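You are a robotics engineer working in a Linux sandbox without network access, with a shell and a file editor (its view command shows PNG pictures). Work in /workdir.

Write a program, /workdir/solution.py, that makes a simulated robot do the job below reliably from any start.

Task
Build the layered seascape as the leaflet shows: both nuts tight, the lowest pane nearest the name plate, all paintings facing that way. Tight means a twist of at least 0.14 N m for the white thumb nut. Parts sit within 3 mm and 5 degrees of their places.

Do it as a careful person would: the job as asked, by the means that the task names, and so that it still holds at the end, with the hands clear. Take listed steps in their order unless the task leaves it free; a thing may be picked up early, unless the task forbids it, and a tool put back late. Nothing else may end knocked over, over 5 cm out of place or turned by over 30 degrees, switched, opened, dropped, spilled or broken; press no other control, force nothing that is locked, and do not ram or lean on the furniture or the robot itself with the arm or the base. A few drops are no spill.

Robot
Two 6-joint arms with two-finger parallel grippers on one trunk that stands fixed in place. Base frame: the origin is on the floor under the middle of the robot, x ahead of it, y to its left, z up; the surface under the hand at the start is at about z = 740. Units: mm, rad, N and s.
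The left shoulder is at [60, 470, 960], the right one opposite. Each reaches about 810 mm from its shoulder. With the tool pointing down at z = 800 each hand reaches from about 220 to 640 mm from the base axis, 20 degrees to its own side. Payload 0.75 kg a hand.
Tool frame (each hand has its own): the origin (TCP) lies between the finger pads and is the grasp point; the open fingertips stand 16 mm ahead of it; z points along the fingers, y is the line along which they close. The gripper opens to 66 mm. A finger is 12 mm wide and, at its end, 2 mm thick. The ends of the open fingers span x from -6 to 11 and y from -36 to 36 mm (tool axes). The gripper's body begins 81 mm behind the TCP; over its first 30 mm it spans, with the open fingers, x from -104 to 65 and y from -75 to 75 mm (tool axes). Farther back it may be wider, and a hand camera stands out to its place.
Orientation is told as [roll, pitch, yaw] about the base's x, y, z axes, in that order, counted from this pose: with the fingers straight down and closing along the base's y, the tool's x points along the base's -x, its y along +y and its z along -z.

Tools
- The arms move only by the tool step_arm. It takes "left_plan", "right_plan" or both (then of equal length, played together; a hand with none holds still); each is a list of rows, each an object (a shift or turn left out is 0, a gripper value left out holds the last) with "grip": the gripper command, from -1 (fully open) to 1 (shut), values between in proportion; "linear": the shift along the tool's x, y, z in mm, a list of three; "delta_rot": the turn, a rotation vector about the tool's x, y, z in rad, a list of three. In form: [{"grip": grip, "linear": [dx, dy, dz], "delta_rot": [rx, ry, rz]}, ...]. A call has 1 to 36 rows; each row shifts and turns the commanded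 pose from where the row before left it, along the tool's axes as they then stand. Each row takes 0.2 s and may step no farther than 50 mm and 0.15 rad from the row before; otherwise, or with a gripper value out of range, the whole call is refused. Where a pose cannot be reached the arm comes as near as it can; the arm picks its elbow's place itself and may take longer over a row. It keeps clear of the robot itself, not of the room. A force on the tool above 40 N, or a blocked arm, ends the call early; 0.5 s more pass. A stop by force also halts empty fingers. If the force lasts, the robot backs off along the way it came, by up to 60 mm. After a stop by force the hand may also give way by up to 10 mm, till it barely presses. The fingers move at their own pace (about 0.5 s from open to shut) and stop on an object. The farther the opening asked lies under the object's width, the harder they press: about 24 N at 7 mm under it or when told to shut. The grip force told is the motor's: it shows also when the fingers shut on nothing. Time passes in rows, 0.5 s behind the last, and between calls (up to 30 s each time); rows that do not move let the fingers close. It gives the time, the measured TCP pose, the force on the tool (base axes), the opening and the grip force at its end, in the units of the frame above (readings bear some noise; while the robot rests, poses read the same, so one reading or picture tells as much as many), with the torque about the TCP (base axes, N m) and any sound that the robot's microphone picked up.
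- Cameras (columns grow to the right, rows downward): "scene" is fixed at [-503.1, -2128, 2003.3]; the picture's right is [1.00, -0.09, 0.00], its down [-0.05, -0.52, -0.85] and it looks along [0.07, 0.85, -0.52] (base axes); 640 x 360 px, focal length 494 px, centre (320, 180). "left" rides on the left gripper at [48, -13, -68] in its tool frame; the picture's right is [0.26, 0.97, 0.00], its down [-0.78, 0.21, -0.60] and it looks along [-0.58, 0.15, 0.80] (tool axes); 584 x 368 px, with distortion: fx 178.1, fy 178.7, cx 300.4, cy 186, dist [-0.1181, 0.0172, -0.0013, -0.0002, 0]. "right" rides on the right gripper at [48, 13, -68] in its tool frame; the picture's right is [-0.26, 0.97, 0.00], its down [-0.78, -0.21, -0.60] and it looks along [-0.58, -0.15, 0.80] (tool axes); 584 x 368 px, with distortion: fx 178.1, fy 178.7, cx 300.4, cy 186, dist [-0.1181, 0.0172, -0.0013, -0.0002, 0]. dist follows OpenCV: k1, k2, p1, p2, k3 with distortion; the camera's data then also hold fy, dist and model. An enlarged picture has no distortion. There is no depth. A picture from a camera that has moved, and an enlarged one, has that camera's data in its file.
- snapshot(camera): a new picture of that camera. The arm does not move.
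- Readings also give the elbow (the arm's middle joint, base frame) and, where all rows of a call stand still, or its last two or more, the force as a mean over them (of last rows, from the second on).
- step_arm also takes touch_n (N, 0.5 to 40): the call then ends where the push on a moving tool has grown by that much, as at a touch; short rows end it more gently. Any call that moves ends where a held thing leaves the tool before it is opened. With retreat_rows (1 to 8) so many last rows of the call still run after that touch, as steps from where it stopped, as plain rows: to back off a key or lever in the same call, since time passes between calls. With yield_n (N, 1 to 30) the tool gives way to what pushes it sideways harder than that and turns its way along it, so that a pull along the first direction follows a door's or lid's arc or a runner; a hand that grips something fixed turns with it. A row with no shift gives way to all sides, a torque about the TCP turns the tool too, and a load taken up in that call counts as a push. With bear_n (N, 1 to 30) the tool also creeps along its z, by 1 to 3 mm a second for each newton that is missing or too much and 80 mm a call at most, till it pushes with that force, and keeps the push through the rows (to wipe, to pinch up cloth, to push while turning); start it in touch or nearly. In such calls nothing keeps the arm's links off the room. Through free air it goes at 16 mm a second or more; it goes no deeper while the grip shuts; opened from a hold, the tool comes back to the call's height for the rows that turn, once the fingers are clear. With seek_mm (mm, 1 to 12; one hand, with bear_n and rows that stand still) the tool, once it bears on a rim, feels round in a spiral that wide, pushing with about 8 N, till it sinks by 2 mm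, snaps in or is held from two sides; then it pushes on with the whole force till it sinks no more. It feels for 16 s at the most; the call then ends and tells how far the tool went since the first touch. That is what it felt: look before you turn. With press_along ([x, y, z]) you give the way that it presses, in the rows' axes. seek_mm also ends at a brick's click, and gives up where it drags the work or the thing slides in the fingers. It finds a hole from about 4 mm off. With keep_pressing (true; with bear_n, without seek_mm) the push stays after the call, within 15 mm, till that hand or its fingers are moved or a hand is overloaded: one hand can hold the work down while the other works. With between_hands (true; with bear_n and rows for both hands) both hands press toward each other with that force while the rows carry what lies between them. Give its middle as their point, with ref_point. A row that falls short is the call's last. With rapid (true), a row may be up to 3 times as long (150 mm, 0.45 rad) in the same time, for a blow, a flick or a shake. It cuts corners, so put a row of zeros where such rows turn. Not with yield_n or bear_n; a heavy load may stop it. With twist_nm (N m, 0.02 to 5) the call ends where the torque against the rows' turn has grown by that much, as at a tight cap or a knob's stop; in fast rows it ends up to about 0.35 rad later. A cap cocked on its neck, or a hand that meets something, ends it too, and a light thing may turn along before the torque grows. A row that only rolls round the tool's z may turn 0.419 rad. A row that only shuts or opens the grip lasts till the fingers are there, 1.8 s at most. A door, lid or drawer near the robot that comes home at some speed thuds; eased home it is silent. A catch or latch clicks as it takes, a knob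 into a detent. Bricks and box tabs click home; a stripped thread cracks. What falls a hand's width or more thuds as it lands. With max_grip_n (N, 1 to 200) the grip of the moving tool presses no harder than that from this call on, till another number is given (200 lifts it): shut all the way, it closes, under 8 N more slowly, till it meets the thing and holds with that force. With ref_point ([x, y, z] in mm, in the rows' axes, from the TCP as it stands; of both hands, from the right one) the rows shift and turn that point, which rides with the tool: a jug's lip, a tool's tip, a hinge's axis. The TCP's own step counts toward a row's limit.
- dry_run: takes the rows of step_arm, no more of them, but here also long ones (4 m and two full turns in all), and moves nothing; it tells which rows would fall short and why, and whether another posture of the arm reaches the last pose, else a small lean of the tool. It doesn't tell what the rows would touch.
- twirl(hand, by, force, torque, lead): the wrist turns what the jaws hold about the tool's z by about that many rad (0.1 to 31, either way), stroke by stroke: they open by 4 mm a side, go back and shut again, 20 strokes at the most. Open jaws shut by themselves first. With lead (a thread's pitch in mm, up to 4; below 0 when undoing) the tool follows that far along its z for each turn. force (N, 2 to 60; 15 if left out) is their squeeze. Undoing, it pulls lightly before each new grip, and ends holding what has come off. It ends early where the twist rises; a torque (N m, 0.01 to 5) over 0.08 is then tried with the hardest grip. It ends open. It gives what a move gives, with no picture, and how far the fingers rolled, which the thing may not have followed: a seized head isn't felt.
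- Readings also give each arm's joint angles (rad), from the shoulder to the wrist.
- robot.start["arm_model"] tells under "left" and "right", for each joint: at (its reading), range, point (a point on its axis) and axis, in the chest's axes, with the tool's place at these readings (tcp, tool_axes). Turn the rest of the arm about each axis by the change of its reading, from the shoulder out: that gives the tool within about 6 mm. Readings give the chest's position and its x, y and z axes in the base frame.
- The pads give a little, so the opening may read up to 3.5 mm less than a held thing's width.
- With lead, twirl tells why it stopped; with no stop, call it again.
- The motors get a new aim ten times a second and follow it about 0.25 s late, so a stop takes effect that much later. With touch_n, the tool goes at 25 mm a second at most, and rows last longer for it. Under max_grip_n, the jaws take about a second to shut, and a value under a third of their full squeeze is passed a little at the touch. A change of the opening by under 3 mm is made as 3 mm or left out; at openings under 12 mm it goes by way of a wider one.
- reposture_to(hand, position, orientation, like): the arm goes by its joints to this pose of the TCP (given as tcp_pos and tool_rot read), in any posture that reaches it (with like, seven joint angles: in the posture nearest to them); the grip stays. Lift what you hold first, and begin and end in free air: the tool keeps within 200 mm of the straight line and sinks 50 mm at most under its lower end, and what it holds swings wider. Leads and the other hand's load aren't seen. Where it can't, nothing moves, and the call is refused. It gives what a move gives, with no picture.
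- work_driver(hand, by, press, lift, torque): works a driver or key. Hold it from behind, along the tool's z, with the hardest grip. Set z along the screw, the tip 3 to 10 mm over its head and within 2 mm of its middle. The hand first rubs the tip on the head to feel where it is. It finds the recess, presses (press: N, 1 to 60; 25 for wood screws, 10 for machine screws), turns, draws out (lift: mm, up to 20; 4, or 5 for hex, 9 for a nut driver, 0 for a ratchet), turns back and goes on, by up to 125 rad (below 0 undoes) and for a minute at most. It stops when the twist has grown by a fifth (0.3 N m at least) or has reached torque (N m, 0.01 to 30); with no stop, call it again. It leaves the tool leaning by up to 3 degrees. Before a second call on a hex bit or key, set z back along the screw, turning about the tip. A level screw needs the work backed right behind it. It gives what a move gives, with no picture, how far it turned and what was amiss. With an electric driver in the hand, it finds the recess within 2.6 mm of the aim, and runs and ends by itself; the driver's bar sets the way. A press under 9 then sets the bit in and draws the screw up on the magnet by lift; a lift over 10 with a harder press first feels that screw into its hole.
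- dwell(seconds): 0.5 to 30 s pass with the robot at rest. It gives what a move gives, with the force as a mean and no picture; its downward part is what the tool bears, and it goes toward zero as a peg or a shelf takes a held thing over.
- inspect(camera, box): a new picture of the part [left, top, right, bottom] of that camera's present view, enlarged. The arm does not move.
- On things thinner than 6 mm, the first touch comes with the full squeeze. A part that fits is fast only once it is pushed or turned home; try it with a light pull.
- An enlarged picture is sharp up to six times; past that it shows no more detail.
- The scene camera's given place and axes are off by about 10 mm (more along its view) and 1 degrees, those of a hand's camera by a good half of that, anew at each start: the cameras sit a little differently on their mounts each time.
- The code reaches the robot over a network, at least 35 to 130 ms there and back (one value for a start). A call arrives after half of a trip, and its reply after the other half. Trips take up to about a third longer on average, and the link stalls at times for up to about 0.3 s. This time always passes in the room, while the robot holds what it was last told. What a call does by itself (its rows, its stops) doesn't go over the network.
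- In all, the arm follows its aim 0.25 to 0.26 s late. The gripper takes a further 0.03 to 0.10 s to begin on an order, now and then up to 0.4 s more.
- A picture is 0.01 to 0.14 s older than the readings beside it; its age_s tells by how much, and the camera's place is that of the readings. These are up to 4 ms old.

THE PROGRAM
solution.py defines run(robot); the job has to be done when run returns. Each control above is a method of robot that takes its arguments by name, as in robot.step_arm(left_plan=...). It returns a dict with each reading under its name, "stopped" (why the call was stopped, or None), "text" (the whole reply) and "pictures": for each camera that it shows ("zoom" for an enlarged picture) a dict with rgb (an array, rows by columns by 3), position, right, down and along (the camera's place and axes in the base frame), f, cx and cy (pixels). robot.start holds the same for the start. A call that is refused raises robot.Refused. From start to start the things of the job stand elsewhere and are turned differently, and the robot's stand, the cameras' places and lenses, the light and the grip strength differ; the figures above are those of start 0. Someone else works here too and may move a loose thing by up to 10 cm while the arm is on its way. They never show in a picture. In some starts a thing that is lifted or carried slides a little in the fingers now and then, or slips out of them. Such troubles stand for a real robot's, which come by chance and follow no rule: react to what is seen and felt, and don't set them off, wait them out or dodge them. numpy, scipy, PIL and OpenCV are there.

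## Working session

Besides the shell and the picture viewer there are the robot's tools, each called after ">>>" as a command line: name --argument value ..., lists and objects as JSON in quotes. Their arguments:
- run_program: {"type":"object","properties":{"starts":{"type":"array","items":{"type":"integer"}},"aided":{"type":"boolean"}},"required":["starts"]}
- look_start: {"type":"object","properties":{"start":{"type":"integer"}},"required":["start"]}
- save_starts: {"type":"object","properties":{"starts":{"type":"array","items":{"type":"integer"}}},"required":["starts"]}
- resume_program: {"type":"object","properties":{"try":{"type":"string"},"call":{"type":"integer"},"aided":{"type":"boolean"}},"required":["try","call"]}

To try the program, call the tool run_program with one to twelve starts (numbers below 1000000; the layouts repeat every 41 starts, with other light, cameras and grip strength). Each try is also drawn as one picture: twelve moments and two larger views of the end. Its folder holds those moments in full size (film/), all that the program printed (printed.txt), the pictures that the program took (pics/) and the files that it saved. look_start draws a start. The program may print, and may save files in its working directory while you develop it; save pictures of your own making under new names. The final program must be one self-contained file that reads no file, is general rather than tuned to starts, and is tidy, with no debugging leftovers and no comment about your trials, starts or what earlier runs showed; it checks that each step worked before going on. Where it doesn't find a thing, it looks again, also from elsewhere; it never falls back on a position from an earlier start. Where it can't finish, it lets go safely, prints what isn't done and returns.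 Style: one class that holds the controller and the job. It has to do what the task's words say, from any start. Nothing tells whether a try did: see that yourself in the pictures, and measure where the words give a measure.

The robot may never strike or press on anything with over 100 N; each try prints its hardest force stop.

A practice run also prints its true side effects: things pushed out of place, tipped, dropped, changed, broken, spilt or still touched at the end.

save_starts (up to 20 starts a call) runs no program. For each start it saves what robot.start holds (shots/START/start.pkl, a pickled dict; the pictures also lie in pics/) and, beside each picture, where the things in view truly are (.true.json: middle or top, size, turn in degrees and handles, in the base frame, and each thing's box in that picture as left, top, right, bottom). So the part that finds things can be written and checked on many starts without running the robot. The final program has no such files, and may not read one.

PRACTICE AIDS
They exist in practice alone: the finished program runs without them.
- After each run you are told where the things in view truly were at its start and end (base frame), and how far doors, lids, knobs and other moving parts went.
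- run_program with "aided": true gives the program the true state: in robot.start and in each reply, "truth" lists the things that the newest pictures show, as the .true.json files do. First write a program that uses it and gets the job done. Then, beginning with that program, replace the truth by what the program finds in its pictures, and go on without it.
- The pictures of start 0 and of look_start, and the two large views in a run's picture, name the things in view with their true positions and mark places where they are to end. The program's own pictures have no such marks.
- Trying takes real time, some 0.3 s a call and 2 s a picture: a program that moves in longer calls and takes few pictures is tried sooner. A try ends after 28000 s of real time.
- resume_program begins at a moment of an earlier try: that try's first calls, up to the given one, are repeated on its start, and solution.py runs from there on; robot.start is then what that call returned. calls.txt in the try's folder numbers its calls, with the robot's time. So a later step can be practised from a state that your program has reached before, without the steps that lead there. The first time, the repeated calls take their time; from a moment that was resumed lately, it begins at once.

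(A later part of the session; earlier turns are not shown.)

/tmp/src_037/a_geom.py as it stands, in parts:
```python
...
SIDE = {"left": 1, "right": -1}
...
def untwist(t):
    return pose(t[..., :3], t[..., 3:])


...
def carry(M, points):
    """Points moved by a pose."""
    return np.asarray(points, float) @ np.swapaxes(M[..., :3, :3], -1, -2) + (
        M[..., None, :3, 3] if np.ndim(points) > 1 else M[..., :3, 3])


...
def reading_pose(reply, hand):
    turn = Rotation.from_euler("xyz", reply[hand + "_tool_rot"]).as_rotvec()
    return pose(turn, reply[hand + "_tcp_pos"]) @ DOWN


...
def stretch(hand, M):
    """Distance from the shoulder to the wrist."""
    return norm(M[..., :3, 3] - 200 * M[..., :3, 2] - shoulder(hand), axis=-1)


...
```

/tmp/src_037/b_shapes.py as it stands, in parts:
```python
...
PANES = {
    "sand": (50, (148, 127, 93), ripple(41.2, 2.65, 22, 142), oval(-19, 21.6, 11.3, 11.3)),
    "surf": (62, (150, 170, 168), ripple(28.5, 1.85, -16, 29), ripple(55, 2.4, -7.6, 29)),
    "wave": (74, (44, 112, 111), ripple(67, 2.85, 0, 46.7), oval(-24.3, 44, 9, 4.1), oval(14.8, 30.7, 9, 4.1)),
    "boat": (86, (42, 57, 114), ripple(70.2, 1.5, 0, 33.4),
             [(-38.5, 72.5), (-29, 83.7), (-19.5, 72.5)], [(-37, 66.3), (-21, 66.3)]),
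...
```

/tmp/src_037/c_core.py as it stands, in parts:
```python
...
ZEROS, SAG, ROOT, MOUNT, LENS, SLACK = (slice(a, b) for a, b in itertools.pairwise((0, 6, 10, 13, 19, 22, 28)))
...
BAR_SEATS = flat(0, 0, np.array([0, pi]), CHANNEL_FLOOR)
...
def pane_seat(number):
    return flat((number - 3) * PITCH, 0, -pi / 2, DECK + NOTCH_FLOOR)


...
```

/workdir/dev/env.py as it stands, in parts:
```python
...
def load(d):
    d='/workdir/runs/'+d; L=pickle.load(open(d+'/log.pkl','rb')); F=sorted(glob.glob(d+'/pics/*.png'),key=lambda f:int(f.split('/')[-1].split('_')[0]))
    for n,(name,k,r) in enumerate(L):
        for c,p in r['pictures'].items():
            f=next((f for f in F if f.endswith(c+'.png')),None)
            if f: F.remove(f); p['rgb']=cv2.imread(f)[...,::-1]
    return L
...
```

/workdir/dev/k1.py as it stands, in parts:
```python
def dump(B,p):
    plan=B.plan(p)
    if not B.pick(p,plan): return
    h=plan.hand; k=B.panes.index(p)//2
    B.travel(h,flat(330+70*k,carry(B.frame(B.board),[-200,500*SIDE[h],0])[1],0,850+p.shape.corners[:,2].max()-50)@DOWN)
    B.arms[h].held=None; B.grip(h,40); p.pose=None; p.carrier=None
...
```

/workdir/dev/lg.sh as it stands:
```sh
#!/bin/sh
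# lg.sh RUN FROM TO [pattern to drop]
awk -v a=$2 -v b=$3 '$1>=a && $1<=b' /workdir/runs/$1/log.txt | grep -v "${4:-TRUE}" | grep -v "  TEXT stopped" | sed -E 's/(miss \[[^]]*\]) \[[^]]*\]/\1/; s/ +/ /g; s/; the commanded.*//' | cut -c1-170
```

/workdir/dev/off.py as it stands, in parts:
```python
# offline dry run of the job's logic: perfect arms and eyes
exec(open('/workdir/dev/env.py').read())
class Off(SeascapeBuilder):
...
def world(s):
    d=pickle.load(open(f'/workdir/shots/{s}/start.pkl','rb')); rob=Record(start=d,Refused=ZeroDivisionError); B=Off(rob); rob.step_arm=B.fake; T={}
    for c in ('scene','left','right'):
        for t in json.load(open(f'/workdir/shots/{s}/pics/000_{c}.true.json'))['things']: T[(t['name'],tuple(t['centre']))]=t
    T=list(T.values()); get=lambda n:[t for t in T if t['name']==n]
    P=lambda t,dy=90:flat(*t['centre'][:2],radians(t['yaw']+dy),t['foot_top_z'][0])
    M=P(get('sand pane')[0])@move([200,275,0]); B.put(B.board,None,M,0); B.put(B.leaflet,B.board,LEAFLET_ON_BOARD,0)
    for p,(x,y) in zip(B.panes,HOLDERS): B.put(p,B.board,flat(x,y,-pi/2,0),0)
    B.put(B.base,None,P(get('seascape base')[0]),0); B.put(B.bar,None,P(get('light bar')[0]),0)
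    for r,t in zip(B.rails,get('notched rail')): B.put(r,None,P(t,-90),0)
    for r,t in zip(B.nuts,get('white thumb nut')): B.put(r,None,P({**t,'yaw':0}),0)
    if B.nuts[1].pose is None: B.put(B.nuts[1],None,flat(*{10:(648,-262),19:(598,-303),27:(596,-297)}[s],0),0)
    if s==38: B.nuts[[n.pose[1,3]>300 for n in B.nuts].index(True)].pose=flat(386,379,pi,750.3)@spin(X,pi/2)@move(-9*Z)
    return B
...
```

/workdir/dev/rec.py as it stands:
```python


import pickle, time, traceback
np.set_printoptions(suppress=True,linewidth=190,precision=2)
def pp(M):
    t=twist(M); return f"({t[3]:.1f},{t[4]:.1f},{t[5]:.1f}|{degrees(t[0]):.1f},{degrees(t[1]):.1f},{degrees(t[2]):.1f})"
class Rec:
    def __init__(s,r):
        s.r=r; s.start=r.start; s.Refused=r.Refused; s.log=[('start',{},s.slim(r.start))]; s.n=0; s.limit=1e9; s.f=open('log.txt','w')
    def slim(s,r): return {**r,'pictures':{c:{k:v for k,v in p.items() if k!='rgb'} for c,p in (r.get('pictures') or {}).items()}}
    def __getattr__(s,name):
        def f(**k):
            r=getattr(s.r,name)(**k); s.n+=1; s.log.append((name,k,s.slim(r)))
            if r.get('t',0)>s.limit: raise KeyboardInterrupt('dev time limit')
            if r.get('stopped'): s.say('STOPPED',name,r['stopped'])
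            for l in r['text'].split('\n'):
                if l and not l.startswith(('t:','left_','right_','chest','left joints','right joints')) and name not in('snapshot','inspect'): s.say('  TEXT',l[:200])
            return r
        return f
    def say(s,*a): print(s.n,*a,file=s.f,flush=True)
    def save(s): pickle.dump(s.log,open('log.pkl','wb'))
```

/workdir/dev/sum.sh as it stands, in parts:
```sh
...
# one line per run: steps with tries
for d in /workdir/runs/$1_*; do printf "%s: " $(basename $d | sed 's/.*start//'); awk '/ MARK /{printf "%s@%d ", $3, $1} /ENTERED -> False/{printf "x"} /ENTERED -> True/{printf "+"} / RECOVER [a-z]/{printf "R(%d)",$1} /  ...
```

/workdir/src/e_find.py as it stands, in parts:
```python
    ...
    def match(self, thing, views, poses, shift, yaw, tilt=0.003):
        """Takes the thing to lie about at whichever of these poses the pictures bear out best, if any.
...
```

```bash
cd /workdir && sh dev/lg.sh 039_start492 533 640 XXXX | grep -v "see base\|see board" | cut -c1-150 | head -120
```

```text
533 see lighthouse pane True 0.76/159/1.1 0.77/159/1.0 0.77/159/0.6 moved (0.1,0.2,-0.1|0.2,0.1,-0.2) pose (22.2,-0.1,31.0|0.2,-0.1,-90.1)
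533 see lighthouse pane None 0.63/87/0.7 moved (0.0,0.0,0.0|0.0,0.0,0.0) pose (22.2,-0.1,31.0|0.2,-0.1,-90.1)
533 REVIEW -> None
533 PLACE -> None
533 MOUNT -> None
533 MARK lighthouse t 929.7
533 MOUNT hill pane
533 STAGE hill pane
533 PLAN hill pane ('right', 0, 1.9, np.float64(53.0), '(8.1,0.0,104.0|0.0,40.0,0.0)')
533 STAGE -> ..
533 PICK hill pane
533 TAKE_HOLD hill pane
533 LOCATE hill pane
534 travel left True [ 300. 330. 1000.] miss [ 1.58 -1.69 0.26]
535 travel right True [ 569.47 -227.12 958.56] miss [-0.97 0.12 -0.26]
536 see hill pane True 0.70/112/0.6 0.72/111/0.7 0.72/111/0.3 moved (0.5,0.2,-0.2|-0.0,-0.0,-0.0) pose (25.1,-295.4,-0.1|-0.0,0.0,-90.0)
536 LOCATE -> None
538 travel right True [ 626.81 -274.89 888.8 ] miss [-0.23 -1.14 -2.7 ]
539 DESCEND right
540 glide right True miss [ 0.01 0.26 -0.07] F [-12.2, -1.0, 1.9] op 53.1 
541 glide right True miss [1.6 0.96 0.08] F [7.4, 0.6, 4.3] op 53.1 
542 glide right True miss [0.25 0.07 0.24] F [-4.7, -0.2, 4.5] op 53.1 
542 DESCEND -> True
543 grip right 0 -> 4.6 23.0
543 TAKE_HOLD -> True
544 glide right True miss [-2.42 -1.5 -3.74] F [-1.1, 0.0, -9.4] op 4.6 in base (204.0,-298.0,31.3|-0.2,-0.3,-88.1)
544 PICK -> True
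544 PLACE right
544 INSERT right
545 travel right True [476.32 20.73 926.93] miss [ 0.5 -0.33 -3.66]
545 POST_WATCHER right
546 travel left True [376.92 77.11 998.72] miss [ 0.83 -1.82 -1.46]
546 POST_WATCHER -> None
547 TRUE hill pane [478.0, 34.0, 876.0] yaw -92.0 z [815.0, 936.0] tilt=6
548 see hill pane True 0.76/138/0.5 0.76/138/0.4 0.76/138/0.3 moved (-0.1,-0.1,-0.2|-0.0,-0.2,-0.0) pose (-61.1,-0.0,84.7|-0.0,139.6,0.0)
548 see hill pane True 0.69/82/0.9 moved (-0.1,0.0,-0.0|0.0,-0.0,-0.0) pose (-61.1,0.0,84.8|-0.0,139.6,-0.0)
549 glide right True miss [-1.42 -1.46 -2.76] F [6.3, 3.9, 2.7] op 4.6 in base (42.4,2.5,62.4|4.4,4.6,-89.8)
550 TRUE hill pane [477.0, 33.0, 867.0] yaw -92.0 z [806.0, 928.0] tilt=6
551 see hill pane True 0.74/131/0.7 0.74/130/0.2 0.74/130/0.1 moved (-0.1,-0.1,-0.3|-0.0,-0.0,-0.0) pose (-61.1,0.0,85.0|-0.0,139.6,-0.0)
551 see hill pane True 0.67/98/1.2 moved (0.1,-0.0,0.1|0.0,-0.0,-0.0) pose (-61.1,0.0,84.9|-0.1,139.6,-0.0)
552 glide right True miss [-0.54 0.97 3.77] F [-13.2, -10.9, 0.1] op 4.6 in base (43.9,6.2,62.2|5.3,4.8,-89.7)
554 glide right True miss [-1.21 0.11 -2.81] F [20.5, 17.7, -5.5] op 4.6 in base (42.8,-3.1,44.4|4.7,4.7,-89.9)
557 glide right True miss [1.42 1.54 7.31] F [-12.7, -14.0, 2.4] op 4.6 in base (46.3,2.1,39.4|0.8,0.1,-90.4)
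558 ENTERED right
559 TRUE hill pane [480.0, 43.0, 841.0] yaw -92.0 z [773.0, 909.0] tilt=15
560 see hill pane False 0.16/96/0.8 0.27/100/2.8 0.38/105/1.5 moved (-0.0,0.0,-0.0|-0.0,-0.0,0.0) pose (-61.1,0.0,84.9|-0.1,139.6,-0.0)
560 see hill pane True 0.51/80/1.1 0.68/79/2.2 0.75/82/1.7 moved (-3.9,0.0,-1.0|0.0,2.4,0.3) pose (-58.8,0.0,88.2|0.3,142.0,0.1)
560 ENTERED -> True
560 INSERT -> True
560 RELEASE right hill pane base
561 grip right 10 -> 9.2 0.0
562 glide right True miss [-0.94 -0.08 1.28] F [-1.7, -0.6, -7.4] op 9.2 
562 RELEASE -> None
562 REVIEW right hill pane
563 TRUE light bar [434.0, 37.0, 771.0] yaw 88.0 z [763.0, 780.0] tilt=0
564 see hill pane False 0.17/126/0.9 0.32/119/3.6 0.34/117/1.6 moved (0.0,-0.0,0.0|-0.0,-0.0,-0.0) pose (44.0,0.0,31.0|0.0,0.0,-90.0)
564 see hill pane None 0.45/83/0.7 0.44/78/1.5 0.48/77/1.1 moved (0.0,0.0,0.0|0.0,-0.0,-0.0) pose (44.0,0.0,31.0|0.0,0.0,-90.0)
564 LOCATE hill pane
565 travel right True [ 300. -330. 1000.] miss [-0.33 0.1 -2.55]
566 travel left True [ 442.53 48.54 1006.39] miss [-1.05 0.19 1.26]
567 see hill pane False 0.23/79/0.3 0.23/79/0.4 0.64/51/1.2 moved (0.0,-0.0,0.0|0.0,-0.0,0.0) pose (44.0,0.0,31.0|0.0,0.0,-90.0)
568 travel left True [480.49 111.8 984.74] miss [-0.1 -0.15 0.69]
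569 see hill pane False 0.33/65/0.5 0.49/105/2.7 0.49/107/1.0 moved (-0.0,-0.0,-0.0|-0.0,-0.0,0.0) pose (44.0,0.0,31.0|0.0,0.0,-90.0)
570 travel left True [ 446.65 77.62 1000.38] miss [-0.1 0.37 2.37]
571 see hill pane False 0.23/84/0.4 0.24/84/0.7 0.60/46/1.3 moved (0.0,-0.0,0.0|0.0,-0.0,-0.0) pose (44.0,0.0,31.0|0.0,0.0,-90.0)
572 travel left True [ 300. 330. 1000.] miss [-0.8 -0.94 -1.33]
573 travel right True [448.59 -16.88 996.13] miss [ 2.37 -0.57 2.41]
574 see hill pane False 0.26/95/0.4 0.30/96/1.3 0.57/104/2.4 moved (0.0,0.0,0.0|0.0,-0.0,-0.0) pose (44.0,0.0,31.0|0.0,0.0,-90.0)
574 SEARCH hill pane
574 FIND_PANE hill pane
574 MATCH hill pane
574 MATCH -> False
574 FIND_PANE -> False
575 travel right True [ 300. -330. 1000.] miss [ 0.26 -1.05 -0.53]
576 travel left True [ 310. 320. 1000.] miss [-0.95 -1.15 -0.75]
578 travel left True [330. 200. 960.] miss [ 0.53 -0.28 0.54]
580 travel left True [320. 120. 990.] miss [ 0.38 1.7 -0.2 ]
582 travel left True [ 400. 130. 1000.] miss [ 0.34 0.77 -0.74]
584 travel left True [440. 110. 980.] miss [ 0.94 -0.05 1.17]
586 travel left True [ 600. 280. 1010.] miss [0.3 0.29 2.52]
588 travel left True [ 480. 330. 1010.] miss [-0.8 0.55 0.08]
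590 travel left True [ 300. 330. 1000.] miss [-1.76 -1.06 -3.35]
591 travel right True [ 310. -320. 1000.] miss [ 1.73 -0.76 0.61]
593 travel right True [ 330. -200. 960.] miss [0.27 1.12 0.22]
595 travel right True [ 320. -120. 990.] miss [-1.7 1.56 2.39]
597 travel right True [ 400. -130. 1000.] miss [-0.01 0.38 1.46]
599 travel right True [ 440. -110. 980.] miss [ 0.25 0.85 -1.28]
601 travel right True [ 600. -280. 1010.] miss [-0.33 1.76 0.72]
603 travel right True [ 480. -330. 1010.] miss [-1.43 0.76 -0.4 ]
605 travel right True [ 300. -330. 1000.] miss [-0.73 -0.02 1.85]
605 FIND_PANE hill pane
605 MATCH hill pane
605 see hill pane None - moved (0.0,0.0,0.0|-0.0,-0.0,-0.0) pose (468.1,36.1,769.8|5.0,-6.2,-93.1)
605 see hill pane True 0.89/20/0.7 moved (3.8,-1.9,0.4|-0.7,-0.4,0.4) pose (466.0,32.5,770.0|4.2,-5.9,-92.7)
605 see hill pane None - moved (-0.1,0.1,-0.0|0.0,0.0,0.0) pose (466.0,32.5,770.0|4.2,-5.9,-92.7)
605 see hill pane None 0.60/32/0.5 moved (-0.1,0.0,-0.0|0.0,0.0,0.0) pose (466.0,32.5,770.0|4.2,-5.9,-92.7)
605 see hill pane None 0.93/6/0.7 moved (-0.0,0.0,-0.0|0.0,0.0,0.0) pose (466.0,32.5,770.0|4.2,-5.9,-92.7)
605 see hill pane None - moved (-0.0,0.0,-0.0|0.0,0.0,0.0) pose (466.0,32.5,770.0|4.2,-5.9,-92.7)
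605 see hill pane None 0.71/10/1.3 moved (-0.0,0.0,-0.0|0.0,0.0,0.0) pose (466.0,32.5,770.0|4.2,-5.9,-92.7)
605 see hill pane None - moved (0.0,0.0,0.0|-0.0,-0.0,0.0) pose (466.0,32.5,770.0|4.2,-5.9,-92.7)
605 see hill pane None 0.89/4/1.6 moved (-0.0,-0.0,0.0|0.0,0.0,-0.0) pose (466.0,32.5,770.0|4.2,-5.9,-92.7)
605 see hill pane True 0.73/41/0.9 moved (-1.8,-3.0,1.0|-1.2,0.2,-0.5) pose (462.9,34.0,770.3|3.4,-4.8,-93.3)
605 see hill pane None 0.72/29/1.0 moved (0.4,-0.2,-0.3|-0.0,-0.1,0.0) pose (462.9,34.0,770.3|3.4,-4.8,-93.3)
605 see hill pane None 0.66/46/0.9 moved (0.0,-0.0,-0.0|-0.0,-0.0,0.0) pose (462.9,34.0,770.3|3.4,-4.8,-93.3)
605 see hill pane None 0.42/9/0.3 moved (0.0,-0.0,-0.0|-0.0,-0.0,0.0) pose (462.9,34.0,770.3|3.4,-4.8,-93.3)
605 see hill pane None 0.63/17/0.8 moved (0.0,-0.0,-0.0|-0.0,-0.0,0.0) pose (462.9,34.0,770.3|3.4,-4.8,-93.3)
605 MATCH -> True
605 FIND_PANE -> True
605 SEARCH -> None
605 LOCATE -> None
605 REVIEW -> None
605 PLACE -> None
605 STAGE hill pane
605 PLAN hill pane ('left', 0, 8.7, np.float64(13.0), '(-6.4,0.0,106.0|-37.4,0.0,176.1)')
605 STAGE -> ..
605 PICK hill pane
605 TAKE_HOLD hill pane
607 travel left True [453.83 42.23 910.76] miss [1. 0.26 0.63]
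608 DESCEND left
609 glide left True miss [ 0.25 -0.58 0.18] F [3.6, -2.0, 5.1] op 13.2 
```

```bash
cd /workdir && cat > /tmp/t36.py <<'EOF'
exec(open('/workdir/dev/env.py').read())
import re
rows=[]
for d in sorted(glob.glob('/workdir/runs/03[5789]_start*')):
    if not os.path.exists(d+'/log.pkl'): continue
    L=pickle.load(open(d+'/log.pkl','rb')); T=open(d+'/log.txt').read().split('\n'); cur=None; name=None; gl=[]; num=0
    for l in T:
        m=re.match(r'(\d+) MOUNT (\w+)( pane)?',l)
        if m: name=m[2] if m[3] else None
        m=re.match(r'(\d+) INSERT (left|right)',l)
        if m: hand=m[2]; gl=[]; num=0
        m=re.match(r'(\d+) +glide (\w+) .*in base \((.*)\)',l)
        if m: v=np.array([float(x) for x in re.split('[,|]',m[3])]); gl.append((int(m[1]),untwist(np.r_[radians(v[3:]),v[:3]])))
        m=re.match(r'(\d+) ENTERED -> (\w+)',l)
        if m and name and name!='boat' and num==0 and len(gl)>=4:
            k=list(PANES).index(name); S=pane_seat(k); h=PANES[name][0]
            n3,M3=gl[2]; t3=reading_pose(L[n3][2],hand)
            # base frame ~ from the pane pose and the hand pose
            g=[x for x in T if re.match(r'\d+ +see %s pane True'%name,x) and int(x.split()[0])<n3][-1]; v=np.array([float(x) for x in re.split('[,|]',g.split('pose (')[1][:-1])]); G=untwist(np.r_[radians(v[3:]),v[:3]])
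            def at(n): return inv(S)@M3@inv(t3@G)@reading_pose(L[n][2],hand)@G
            sg=-np.sign(at(n3)[2,0]); out=[]
            for n in range(n3-1,int(m[1])-1):
                if L[n][0]=='step_arm': M=at(n); out.append((sg*M[0,3],M[1,3],carry(M,[sg*60,0,0])[2],carry(M,[-sg*60,0,0])[2]))
            rows.append((d[-12:],name,m[2],round(float(stretch(hand,t3))),np.array(out),sg*SIDE[hand]))
        if m: num+=1; gl=[]
pickle.dump(rows,open('/tmp/ins.pkl','wb'))
ok=[r for r in rows if r[2]=='True']; bad=[r for r in rows if r[2]!='True']
print(len(ok),len(bad))
A=np.array([r[4][:3] for r in ok]); print('ok mean\n',A.mean(0),'\nsd\n',A.std(0),'\nmin\n',A.min(0),'\nmax\n',A.max(0))
for r in bad: print(r[:4],r[5],' '.join(str(x.round(1)) for x in r[4]))
for s in (1,-1):
  for lo,hi in ((0,520),(520,560),(560,620)):
    A=np.array([r[4][:3] for r in rows if lo<=r[3]<hi and r[5]==s])
    if len(A): print(s,lo,len(A),'bad',sum(1 for r in bad if lo<=r[3]<hi and r[5]==s),'row3',A[:,1].mean(0).round(1),A[:,1].std(0).round(1),'row4',A[:,2].mean(0).round(1),A[:,2].std(0).round(1))
EOF
python3 /tmp/t36.py
```

```text
270 9
ok mean
 [[-2.79 -0.78  7.06 19.02]
 [ 0.19 -1.31  8.7  21.65]
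 [ 0.79 -0.41  8.65  8.94]] 
sd
 [[1.17 0.77 1.21 1.35]
 [0.79 0.77 1.34 1.54]
 [0.98 1.26 1.47 1.65]] 
min
 [[-8.59 -3.71  3.65 15.65]
 [-1.5  -3.6   5.52 17.88]
 [-2.55 -4.15  5.38  5.51]] 
max
 [[ 0.12  1.91 11.22 23.88]
 [ 4.4   0.9  12.48 25.52]
 [ 4.96  3.59 16.25 17.6 ]]
('038_start492', 'sunset', 'False', 539) -1.0 [-3.3 -2.4  4.1 15.9] [ 1.3 -2.5  4.8 17.4] [ 0.4  1.4 11.5 12.3] [ 6.1 -0.3  5.6  5.5] [2.4 3.8 5.7 6. ] [4.7 2.6 2.6 2.8]
('038_start493', 'lighthouse', 'False', 529) -1.0 [-2.2 -1.   5.5 17.5] [ 1.2 -1.9  6.8 19.8] [-3.1  2.3 13.8 15.7] [3.8 1.9 8.5 9.3] [0.1 3.7 8.5 9.7] [2.3 2.4 4.1 5.1]
('038_start495', 'sunset', 'False', 537) -1.0 [-2.7 -2.4  4.8 17. ] [ 2.1 -3.8  6.4 18.6] [-1.6 -0.7 12.3 13.4] [ 3.4 -1.6  8.4  8.9] [2.  1.2 7.8 9. ] [-3.8  1.4  7.   8.8]
('039_start475', 'sand', 'False', 529) -1.0 [-0.9  0.1  7.6 19.2] [ 1.9 -0.4  8.7 22.1] [-0.8  0.1 14.7 16.2] [ 3.1 -1.3 10.3 10.4] [-1.1  0.5  9.6 10.4] [-1.  -0.5  7.1  8.2]
('039_start492', 'wave', 'False', 521) -1.0 [-3.  -1.6  6.1 18.2] [ 2.3 -1.6  7.6 20.8] [ 1.   0.4 11.3 12.1] [2.6 2.4 8.3 9.2] [-1.   3.5  8.8 10.3]
('039_start492', 'hill', 'False', 530) -1.0 [-5.2 -3.6  5.5 17.8] [ 3.  -0.9 10.3 22.5] [1.8 1.  8.7 8.5] [-0.2  0.5  2.8  2.6]
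('039_start498', 'surf', 'False', 503) -1.0 [-1.9 -1.1  6.3 18.3] [-0.5 -0.8  7.9 21.3] [-3.3  0.6 14.4 16.6] [3.9 0.9 7.5 8.1] [3.7 1.6 6.4 6.2] [-0.3  2.2  4.   3.8]
('039_start501', 'sand', 'False', 535) -1.0 [-1.5 -1.7  4.9 16.1] [ 2.8 -1.   6.9 19.3] [-3.4 -4.3 12.5 14.5] [ 3.3 -2.6  5.9  5.7] [-3.8 -2.6  5.3  7.2] [-0.9 -3.2  0.4  1.4]
('039_start502', 'sand', 'False', 531) -1.0 [-2.2 -0.8  8.  19.8] [ 1.5 -1.2  8.7 21.9] [-3.7  1.7 14.7 17. ] [ 1.4  1.1  9.9 10.8] [-3.2  1.4  9.1 11.4] [-6.3  1.1  8.4 11.1]
1 520 1 bad 0 row3 [ 0.1  0.4  8.  21.2] [0. 0. 0. 0.] row4 [2.1 0.1 7.1 7. ] [0. 0. 0. 0.]
1 560 2 bad 0 row3 [ 0.4 -0.4  8.6 22. ] [0.1 0.5 0.7 0.7] row4 [0.3 0.9 7.8 8.2] [0.4 1.8 0.4 0.2]
-1 0 77 bad 1 row3 [ 0.1 -1.1  9.1 22.3] [0.7 0.7 1.2 1.4] row4 [ 0.5 -0.7  8.9  9.4] [1.  1.  1.3 1.6]
-1 520 198 bad 8 row3 [ 0.3 -1.4  8.5 21.3] [0.9 0.8 1.4 1.5] row4 [ 0.8 -0.3  8.8  9. ] [1.1 1.3 1.7 2. ]
-1 560 1 bad 0 row3 [-0.3  0.9 12.4 25.2] [0. 0. 0. 0.] row4 [ 0.4 -0.8  5.4  5.8] [0. 0. 0. 0.]
```

```bash
cd /workdir && cat > /tmp/t37.py <<'EOF'
exec(open('/workdir/dev/env.py').read())
import re
for NAME in ('light','boat'):
  rows=[]
  for d in sorted(glob.glob('/workdir/runs/03[5789]_start*')):
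    if not os.path.exists(d+'/log.pkl'): continue
    L=pickle.load(open(d+'/log.pkl','rb')); T=open(d+'/log.txt').read().split('\n'); name=None; gl=[]; num=0
    for l in T:
        m=re.match(r'(\d+) MOUNT (\w+)',l)
        if m: name=m[2]
        m=re.match(r'(\d+) INSERT (left|right)',l)
        if m: hand=m[2]; gl=[]; num=0
        m=re.match(r'(\d+) +glide (\w+) .*in base \((.*)\)',l)
        if m: v=np.array([float(x) for x in re.split('[,|]',m[3])]); gl.append((int(m[1]),untwist(np.r_[radians(v[3:]),v[:3]])))
        m=re.match(r'(\d+) ENTERED -> (\w+)',l)
        if m and name==NAME:
            n3,M3=gl[1+2*0 if num==0 else 2]; t3=reading_pose(L[n3][2],hand)
            S=pane_seat(3) if NAME=='boat' else BAR_SEATS[int(M3[0,0]<0)]
            g=[x for x in T if re.match(r'\d+ +see %s \w+ True'%name,x) and int(x.split()[0])<n3][-1]; v=np.array([float(x) for x in re.split('[,|]',g.split('pose (')[1][:-1])]); G=untwist(np.r_[radians(v[3:]),v[:3]])
            def at(n): return inv(S)@M3@inv(t3@G)@reading_pose(L[n][2],hand)@G
            sg=-np.sign(at(n3)[2,0]); sy=-np.sign(at(n3)[2,1]) if NAME=='light' else 1; out=[]; a,b=(75,11) if NAME=='light' else (60,0)
            for n in range(n3,int(m[1])-1):
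                if L[n][0]=='step_arm': M=at(n); out.append((sg*M[0,3],sy*M[1,3],carry(M,[sg*a,sy*b,0])[2],carry(M,[-sg*a,-sy*b,0])[2]))
            rows.append((d[-12:],num,m[2],round(float(stretch(hand,t3))),np.array(out),(sg,sy)))
        if m: num+=1; gl=[]
  ok=[r for r in rows if r[2]=='True' and r[1]==0]; bad=[r for r in rows if r[2]!='True' or r[1]>0]
  print(NAME,len(ok),len(bad))
  A=np.array([r[4][:5+(NAME=='boat')] for r in ok]); print(np.hstack([A.mean(0),A.std(0),A.min(0),A.max(0)]).round(1))
  for r in bad: print(r[:4],*r[5],' '.join(str(x.round(1)) for x in r[4][1:6]))
EOF
python3 /tmp/t37.py | sed -E 's/ +/ /g; s/\[ /[/g'
```

```text
light 48 21
Traceback (most recent call last):
  File "/tmp/t37.py", line 28, in <module>
    A=np.array([r[4][:5+(NAME=='boat')] for r in ok]); print(np.hstack([A.mean(0),A.std(0),A.min(0),A.max(0)]).round(1))
ValueError: setting an array element with a sequence. The requested array has an inhomogeneous shape after 1 dimensions. The detected shape was (48,) + inhomogeneous part.
```

```bash
cd /workdir && sed -i "s/A=np.array(\[r\[4\]\[:5+(NAME=='boat')\] for r in ok\])/A=np.array([r[4][:5+(NAME=='boat')] for r in ok if len(r[4])>=5+(NAME=='boat')])/" /tmp/t37.py; python3 /tmp/t37.py | sed -E 's/ +/ /g; s/\[ /[/g'
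```

```text
light 48 21
[[-1.9 -1.8 11.1 21.3 0.8 0.8 1.1 1.4 -2.6 -2.9 9. 18.2 -0.2 -0.7 12.2 22.4]
 [-2. -2. 6.3 16.6 0.8 0.5 1.1 1.5 -2.7 -2.8 4.3 13.5 -0.3 -1.2 7.6 18.2]
 [0.2 0.3 6. 16.6 0.5 0.3 1. 0.8 -0.8 -0.3 4.6 15.1 0.6 0.7 7.4 17.5]
 [0.5 0. 6.7 8.5 0.6 0.7 0.9 0.7 -0.7 -0.8 5.2 7.3 1.1 1.3 7.7 9.5]
 [0.3 -0.4 7.7 7.2 1. 0.4 1.1 0.7 -1.4 -0.8 6.3 6.3 1.6 0.3 9.5 8.4]]
('037_start475', 0, 'False', 448) -1.0 -1.0 [-1.1 -2.3 6.2 16. ] [-0.1 -2.3 6.5 16.6] [2.2 -3.3 8.8 10. ] [3.6 0. 5.4 6.6]
('037_start475', 1, 'False', 446) 1.0 -1.0 [-2.8 -3.8 6.2 17. ] [-0.4 0.6 6.2 17.2] [-2.1 -1. 6.7 9.4] [-3.1 -0.8 6.2 7.3]
('037_start475', 2, 'False', 447) 1.0 -1.0 [-2.4 -4.2 8.7 19.1] [1.3 0.3 7.1 17.1] [0.2 -1. 6.5 8.7]
('037_start475', 3, 'False', 452) 1.0 -1.0 [-0.9 -3.1 7. 17.1] [1.1 -0.8 8.8 18.5] [0.2 -3.3 9.1 11.4]
('037_start475', 4, 'False', 448) 1.0 -1.0 [-3.6 -4.7 8.5 19.8] [-1.5 0.6 6.8 18.3] [-2.9 -0.4 6.8 10.6] [-3.1 -1.1 7.8 9. ]
('037_start475', 5, 'False', 450) 1.0 -1.0 [-1.9 -1.1 7.2 17.9] [0.9 0.3 7.6 18.5] [-0. -0.4 5.6 8.7] [-0. -0.5 6.1 7.1]
('037_start475', 6, 'False', 454) 1.0 -1.0 [-3.5 -4.9 6.6 17.3] [-0.7 -0.7 5.9 17.4] [-0.7 -1.1 6.3 9.4] [-1.7 -1.8 5.9 6.8]
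('037_start475', 7, 'False', 454) 1.0 -1.0 [-3. -0.3 7. 17.3] [0.5 1.1 8.9 20.3] [-0. 0.1 8.1 11.8] [-2.3 1.5 6. 9.3] [-3.1 1.4 7.2 8.7]
('037_start475', 8, 'True', 452) 1.0 -1.0 [0.4 -2.1 6.8 17.2] [1.5 0. 8.1 19.3] [0.8 -0. 5.9 8.5] [0.7 -0.8 6.4 6.7]
('039_start475', 0, 'False', 450) 1.0 1.0 [-1.4 -3. 6.6 16.3] [-0.6 -0.8 5.3 15.6] [1.9 -2.7 8.6 9.8] [2.8 -3. 10. 9.2]
('039_start475', 1, 'False', 444) -1.0 1.0 [-2.8 -5.3 7.3 18.8] [1.8 0.9 8.2 18.9] [-0.7 -1.2 6.6 9.8] [-1.6 -1.8 6.5 8.3]
('039_start475', 2, 'False', 449) 1.0 1.0 [-1.7 -0.3 4.2 14.7] [1.1 1. 9.3 19.5] [3.1 -1.7 8.2 9.5] [4.4 -1.1 7.9 6.6]
('039_start475', 3, 'False', 450) -1.0 1.0 [-2.4 -1.8 5.3 16. ] [2.1 -0. 8.5 19.1] [-0.4 -1.5 6.5 9.6] [-1.4 -3.1 7. 8. ]
('039_start475', 4, 'False', 454) 1.0 1.0 [3.5 -2. 8.6 18.1] [4. 3.3 8.7 18.6] [3.7 -1.6 7.3 8.9] [4.2 -1.2 7.3 6.4]
('039_start475', 5, 'False', 451) -1.0 1.0 [0.1 -1.4 5.4 15.7] [1.7 1.2 7.9 19. ] [-0.2 -0.5 6.7 10.2] [-1.4 -1.7 7. 8.4]
('039_start475', 6, 'False', 458) 1.0 1.0 [-0. -8.1 7.4 17.5] [3.5 -1.8 10.1 19.6] [3.1 -3.7 9. 10.2]
('039_start475', 7, 'False', 452) -1.0 1.0 [-4.5 -2. 6.7 17.9] [0.6 1. 8.6 19.5] [-1.6 -1.3 6.3 9.8] [-2.8 -1.1 6.6 8.2]
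('039_start475', 8, 'False', 456) 1.0 1.0 [-4. -6.6 7.4 17.3] [-0.3 0. 7.9 18.1] [0.2 -1.4 7.2 8.8] [0.6 -2.5 7.7 6.7]
('039_start504', 0, 'False', 540) 1.0 -1.0 [-1.2 -1.3 5.2 15.1] [0.6 0.9 6.9 18. ] [1. -0.3 6.9 8.7] [0.6 -1.4 7. 7.2]
('039_start504', 1, 'False', 549) -1.0 -1.0 [-2.2 -0.5 4.6 15.3] [0.8 0.6 7. 17.4] [0.4 -1.5 6.4 8.8] [1.3 -1.1 6.7 6.5]
('039_start504', 2, 'False', 542) 1.0 -1.0 [-3.7 -2. 6.7 17. ] [0.4 0.6 6.4 16.9] [-1.4 -1.1 6.8 9.1] [-1.9 -2.4 6.8 7.5]
boat 45 2
[[-4.3 -0.2 38.7 51.1 0.7 0.8 1.3 1.5 -5.8 -2.1 35.5 48.1 -2.8 2.1 42.4 55.2]
 [-4.3 -0.3 27.6 40.1 0.8 0.7 1.1 1.2 -6.3 -1.8 25.2 37. -2.6 1.4 29.4 42.1]
 [0.9 -1.5 27.1 40.2 0.4 0.9 1. 1. -0.2 -3.4 25.3 38. 1.8 0.4 29.8 42.4]
 [0.6 -1. 21.7 28.7 0.5 1. 0.8 0.9 -0.3 -2.8 19.1 25.9 2. 2. 23.7 31.2]
 [-0.1 -1.4 9.4 16.4 0.9 1.2 1.2 1.3 -1.9 -4.1 6.4 13. 1.9 1.5 12.7 20.1]
 [-0.3 0.2 5.5 5.6 1. 1.2 0.9 0.9 -1.9 -2.3 3. 2.9 2.2 3. 7.9 8.3]]
('039_start492', 0, 'False', 533) -1.0 1 [-3.4 -0.3 29.2 41.9] [0.8 -1. 27.3 40.6] [1.1 -1.4 22.6 30. ] [-1.2 -3. 14.8 22.2] [-0.8 1.7 13.8 21.4]
('039_start492', 1, 'True', 565) 1.0 1 [-5.1 -4.4 22.3 35.5] [1.8 -0.5 26.2 39.2] [1.5 -0.1 19.5 26.3] [1.4 0.7 9. 15.1] [0.8 1.6 8.7 7.9]
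```

```bash
cd /workdir && for r in runs/03[789]_start*; do awk -v r=$(basename $r) '/TRUE_UP$/{f=1} f&&/ see .* pane /{printf "%s", substr($5,1,1)} f&&/ see base/{printf " |"} /TRUE_UP ->/{f=0; print " " r}' $r/log.txt; done | sort | awk '{k=$0; sub(/ 03.*/,"",k); c[k]++; l[k]=l[k]" "$NF} END{for(k in c) print c[k], k, (c[k]<4?l[k]:"")}'; sh dev/lg.sh 039_start492 773 777 XXXX | grep "see .* pane"; sh dev/lg.sh 039_start492 605 750 XXXX | grep "TRUE \(hill\|lighth\)\|PLAN\|MOUNT\|ENTERED ->\|FIND_PANE ->\|TAKE_HOLD ->\|STRAIGHT" | cut -c1-110
```

```text
9  |NNNTTTT 
23  |NNTTTTT 
1  |NNNTFFT  039_start492
773 see sunset pane True 0.64/157/1.0 0.64/157/1.0 0.68/158/1.6 moved (-0.2,-0.3,-0.2|-1.4,-0.1,0.0) pose (65.8,0.1,31.0|-1.1,1.0,-90.0)
773 see sunset pane None 0.53/38/1.2 moved (-0.0,0.0,0.0|-0.0,-0.0,0.0) pose (65.8,0.1,31.0|-1.1,1.0,-90.0)
776 see sand pane None 0.78/120/1.3 0.78/120/1.1 0.79/120/1.5 moved (0.0,-0.0,0.0|-0.0,-0.0,-0.0) pose (-66.0,0.3,31.0|-0.2,-0.1,-89.8)
776 see surf pane None 0.81/119/1.7 0.81/119/0.7 0.81/119/0.5 moved (-0.0,0.0,-0.0|0.0,0.0,-0.0) pose (-44.1,-0.2,31.0|-0.4,0.5,-90.1)
776 see wave pane None 0.88/204/0.9 0.88/204/0.7 0.88/203/0.4 moved (-0.0,-0.0,0.0|-0.0,0.0,0.0) pose (-22.0,-0.1,31.0|0.2,-0.4,-89.9)
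776 see boat pane True 0.77/150/1.4 0.78/150/1.3 0.79/149/1.0 moved (-0.2,-0.2,-0.1|0.0,-0.1,0.0) pose (-0.1,0.0,31.0|0.0,-0.0,-90.0)
776 see lighthouse pane False 0.13/143/0.1 0.17/149/2.4 0.28/41/2.1 moved (0.0,0.0,0.0|0.0,-0.0,0.0) pose (22.2,-0.1,31.0|0.3,-0.2,-90.1)
776 see hill pane False 0.46/135/2.2 0.53/131/0.9 0.61/129/2.0 moved (-0.0,-0.0,0.0|0.0,0.0,0.0) pose (44.1,-0.1,31.0|0.9,-0.8,-90.0)
776 see sunset pane True 0.58/145/2.7 0.58/146/0.7 0.59/144/0.8 moved (0.2,-0.1,-0.3|0.7,-0.0,-0.0) pose (65.7,-0.1,31.0|-0.5,0.4,-90.0)
605 FIND_PANE -> True
605 PLAN hill pane ('left', 0, 8.7, np.float64(13.0), '(-6.4,0.0,106.0|-37.4,0.0,176.1)')
612 TAKE_HOLD -> True
615 TRUE lighthouse pane [479.0, 39.0, 880.0] yaw -92.0 z [826.0, 934.0] tilt=5
615 TRUE hill pane [548.0, 38.0, 782.0] yaw -93.0 z [750.0, 814.0] tilt=123
618 TRUE lighthouse pane [479.0, 36.0, 875.0] yaw -92.0 z [820.0, 929.0] tilt=6
625 TRUE lighthouse pane [478.0, 37.0, 845.0] yaw -91.0 z [795.0, 896.0] tilt=2
626 ENTERED -> True
629 TRUE lighthouse pane [478.0, 34.0, 838.0] yaw -92.0 z [781.0, 896.0] tilt=9
636 PLAN hill pane ('left', 0, 5.9, np.float64(21.0), '(-26.4,0.0,106.0|-37.4,0.0,176.1)')
645 TAKE_HOLD -> True
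648 TRUE lighthouse pane [479.0, 40.0, 881.0] yaw -91.0 z [827.0, 935.0] tilt=5
651 TRUE lighthouse pane [478.0, 40.0, 874.0] yaw -92.0 z [819.0, 928.0] tilt=5
658 TRUE lighthouse pane [478.0, 36.0, 845.0] yaw -92.0 z [795.0, 896.0] tilt=1
659 ENTERED -> True
662 TRUE lighthouse pane [478.0, 33.0, 838.0] yaw -92.0 z [781.0, 895.0] tilt=8
669 PLAN hill pane ('left', 0, 5.9, np.float64(21.0), '(-26.4,0.0,106.0|-37.4,0.0,176.1)')
678 TAKE_HOLD -> True
681 TRUE lighthouse pane [479.0, 40.0, 884.0] yaw -92.0 z [830.0, 938.0] tilt=5
684 TRUE lighthouse pane [478.0, 39.0, 876.0] yaw -92.0 z [821.0, 930.0] tilt=5
691 TRUE lighthouse pane [479.0, 36.0, 845.0] yaw -92.0 z [794.0, 896.0] tilt=2
692 ENTERED -> False
695 TRUE lighthouse pane [479.0, 36.0, 885.0] yaw -92.0 z [833.0, 936.0] tilt=2
696 TRUE lighthouse pane [479.0, 36.0, 885.0] yaw -92.0 z [834.0, 936.0] tilt=2
698 TRUE lighthouse pane [479.0, 37.0, 877.0] yaw -92.0 z [826.0, 927.0] tilt=1
705 TRUE lighthouse pane [479.0, 39.0, 842.0] yaw -92.0 z [788.0, 895.0] tilt=5
705 TRUE hill pane [549.0, 38.0, 782.0] yaw -93.0 z [750.0, 814.0] tilt=123
706 ENTERED -> True
709 TRUE lighthouse pane [478.0, 36.0, 830.0] yaw -92.0 z [781.0, 879.0] tilt=0
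712 STRAIGHTEN hill pane
712 PLAN hill pane ('left', 0, 0.1, np.float64(53.0), '(-6.4,0.0,106.0|-37.4,0.0,176.1)')
723 STRAIGHTEN -> None
723 STRAIGHTEN hill pane
723 PLAN hill pane ('left', 0, 0.1, np.float64(53.0), '(-6.4,0.0,106.0|-37.4,0.0,176.1)')
734 STRAIGHTEN -> None
734 STRAIGHTEN hill pane
734 PLAN hill pane ('left', 0, 0.1, np.float64(53.0), '(-6.4,0.0,106.0|-37.4,0.0,176.1)')
745 TRUE lighthouse pane [481.0, 36.0, 830.0] yaw -92.0 z [781.0, 879.0] tilt=3
745 STRAIGHTEN -> None
745 MOUNT -> None
745 MOUNT sunset pane
745 PLAN sunset pane ('left', 0, 3.9, np.float64(53.0), '(-8.1,0.0,116.0|-61.6,0.0,169.1)')
```

```bash
cd /workdir; ls; wc -l src/*.py; cat cfg.json; cat mk.sh; cat /tmp/ed.py
```

```text
cfg.json
dev
fallback_027.py
fallback_032.py
fallback_036.py
mk.sh
mont.py
pics
runs
shots
solution.py
src
start0
tab.py
   182 src/a_geom.py
   449 src/b_shapes.py
   330 src/c_core.py
   224 src/d_motion.py
   265 src/e_find.py
   166 src/f_plan.py
   576 src/g_skill.py
     4 src/z_run.py
  2196 total
{"to":"true"}
#!/bin/sh
cd /workdir; cat src/[a-y]_*.py dev/rec.py dev/hooks.py dev/$1.py > solution.py; python3 -c "import solution" && wc -l solution.py
def sub(f,a,b,n=1):
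    f='/workdir/'+f; s=open(f).read(); assert s.count(a)>=1,(f,a); open(f,'w').write(s.replace(a,b) if n==0 else s.replace(a,b,n))
def between(f,a,b,new):
    f='/workdir/'+f; s=open(f).read(); i=s.index(a); j=s.index(b,i) if b else len(s); open(f,'w').write(s[:i]+new+s[j:])
```

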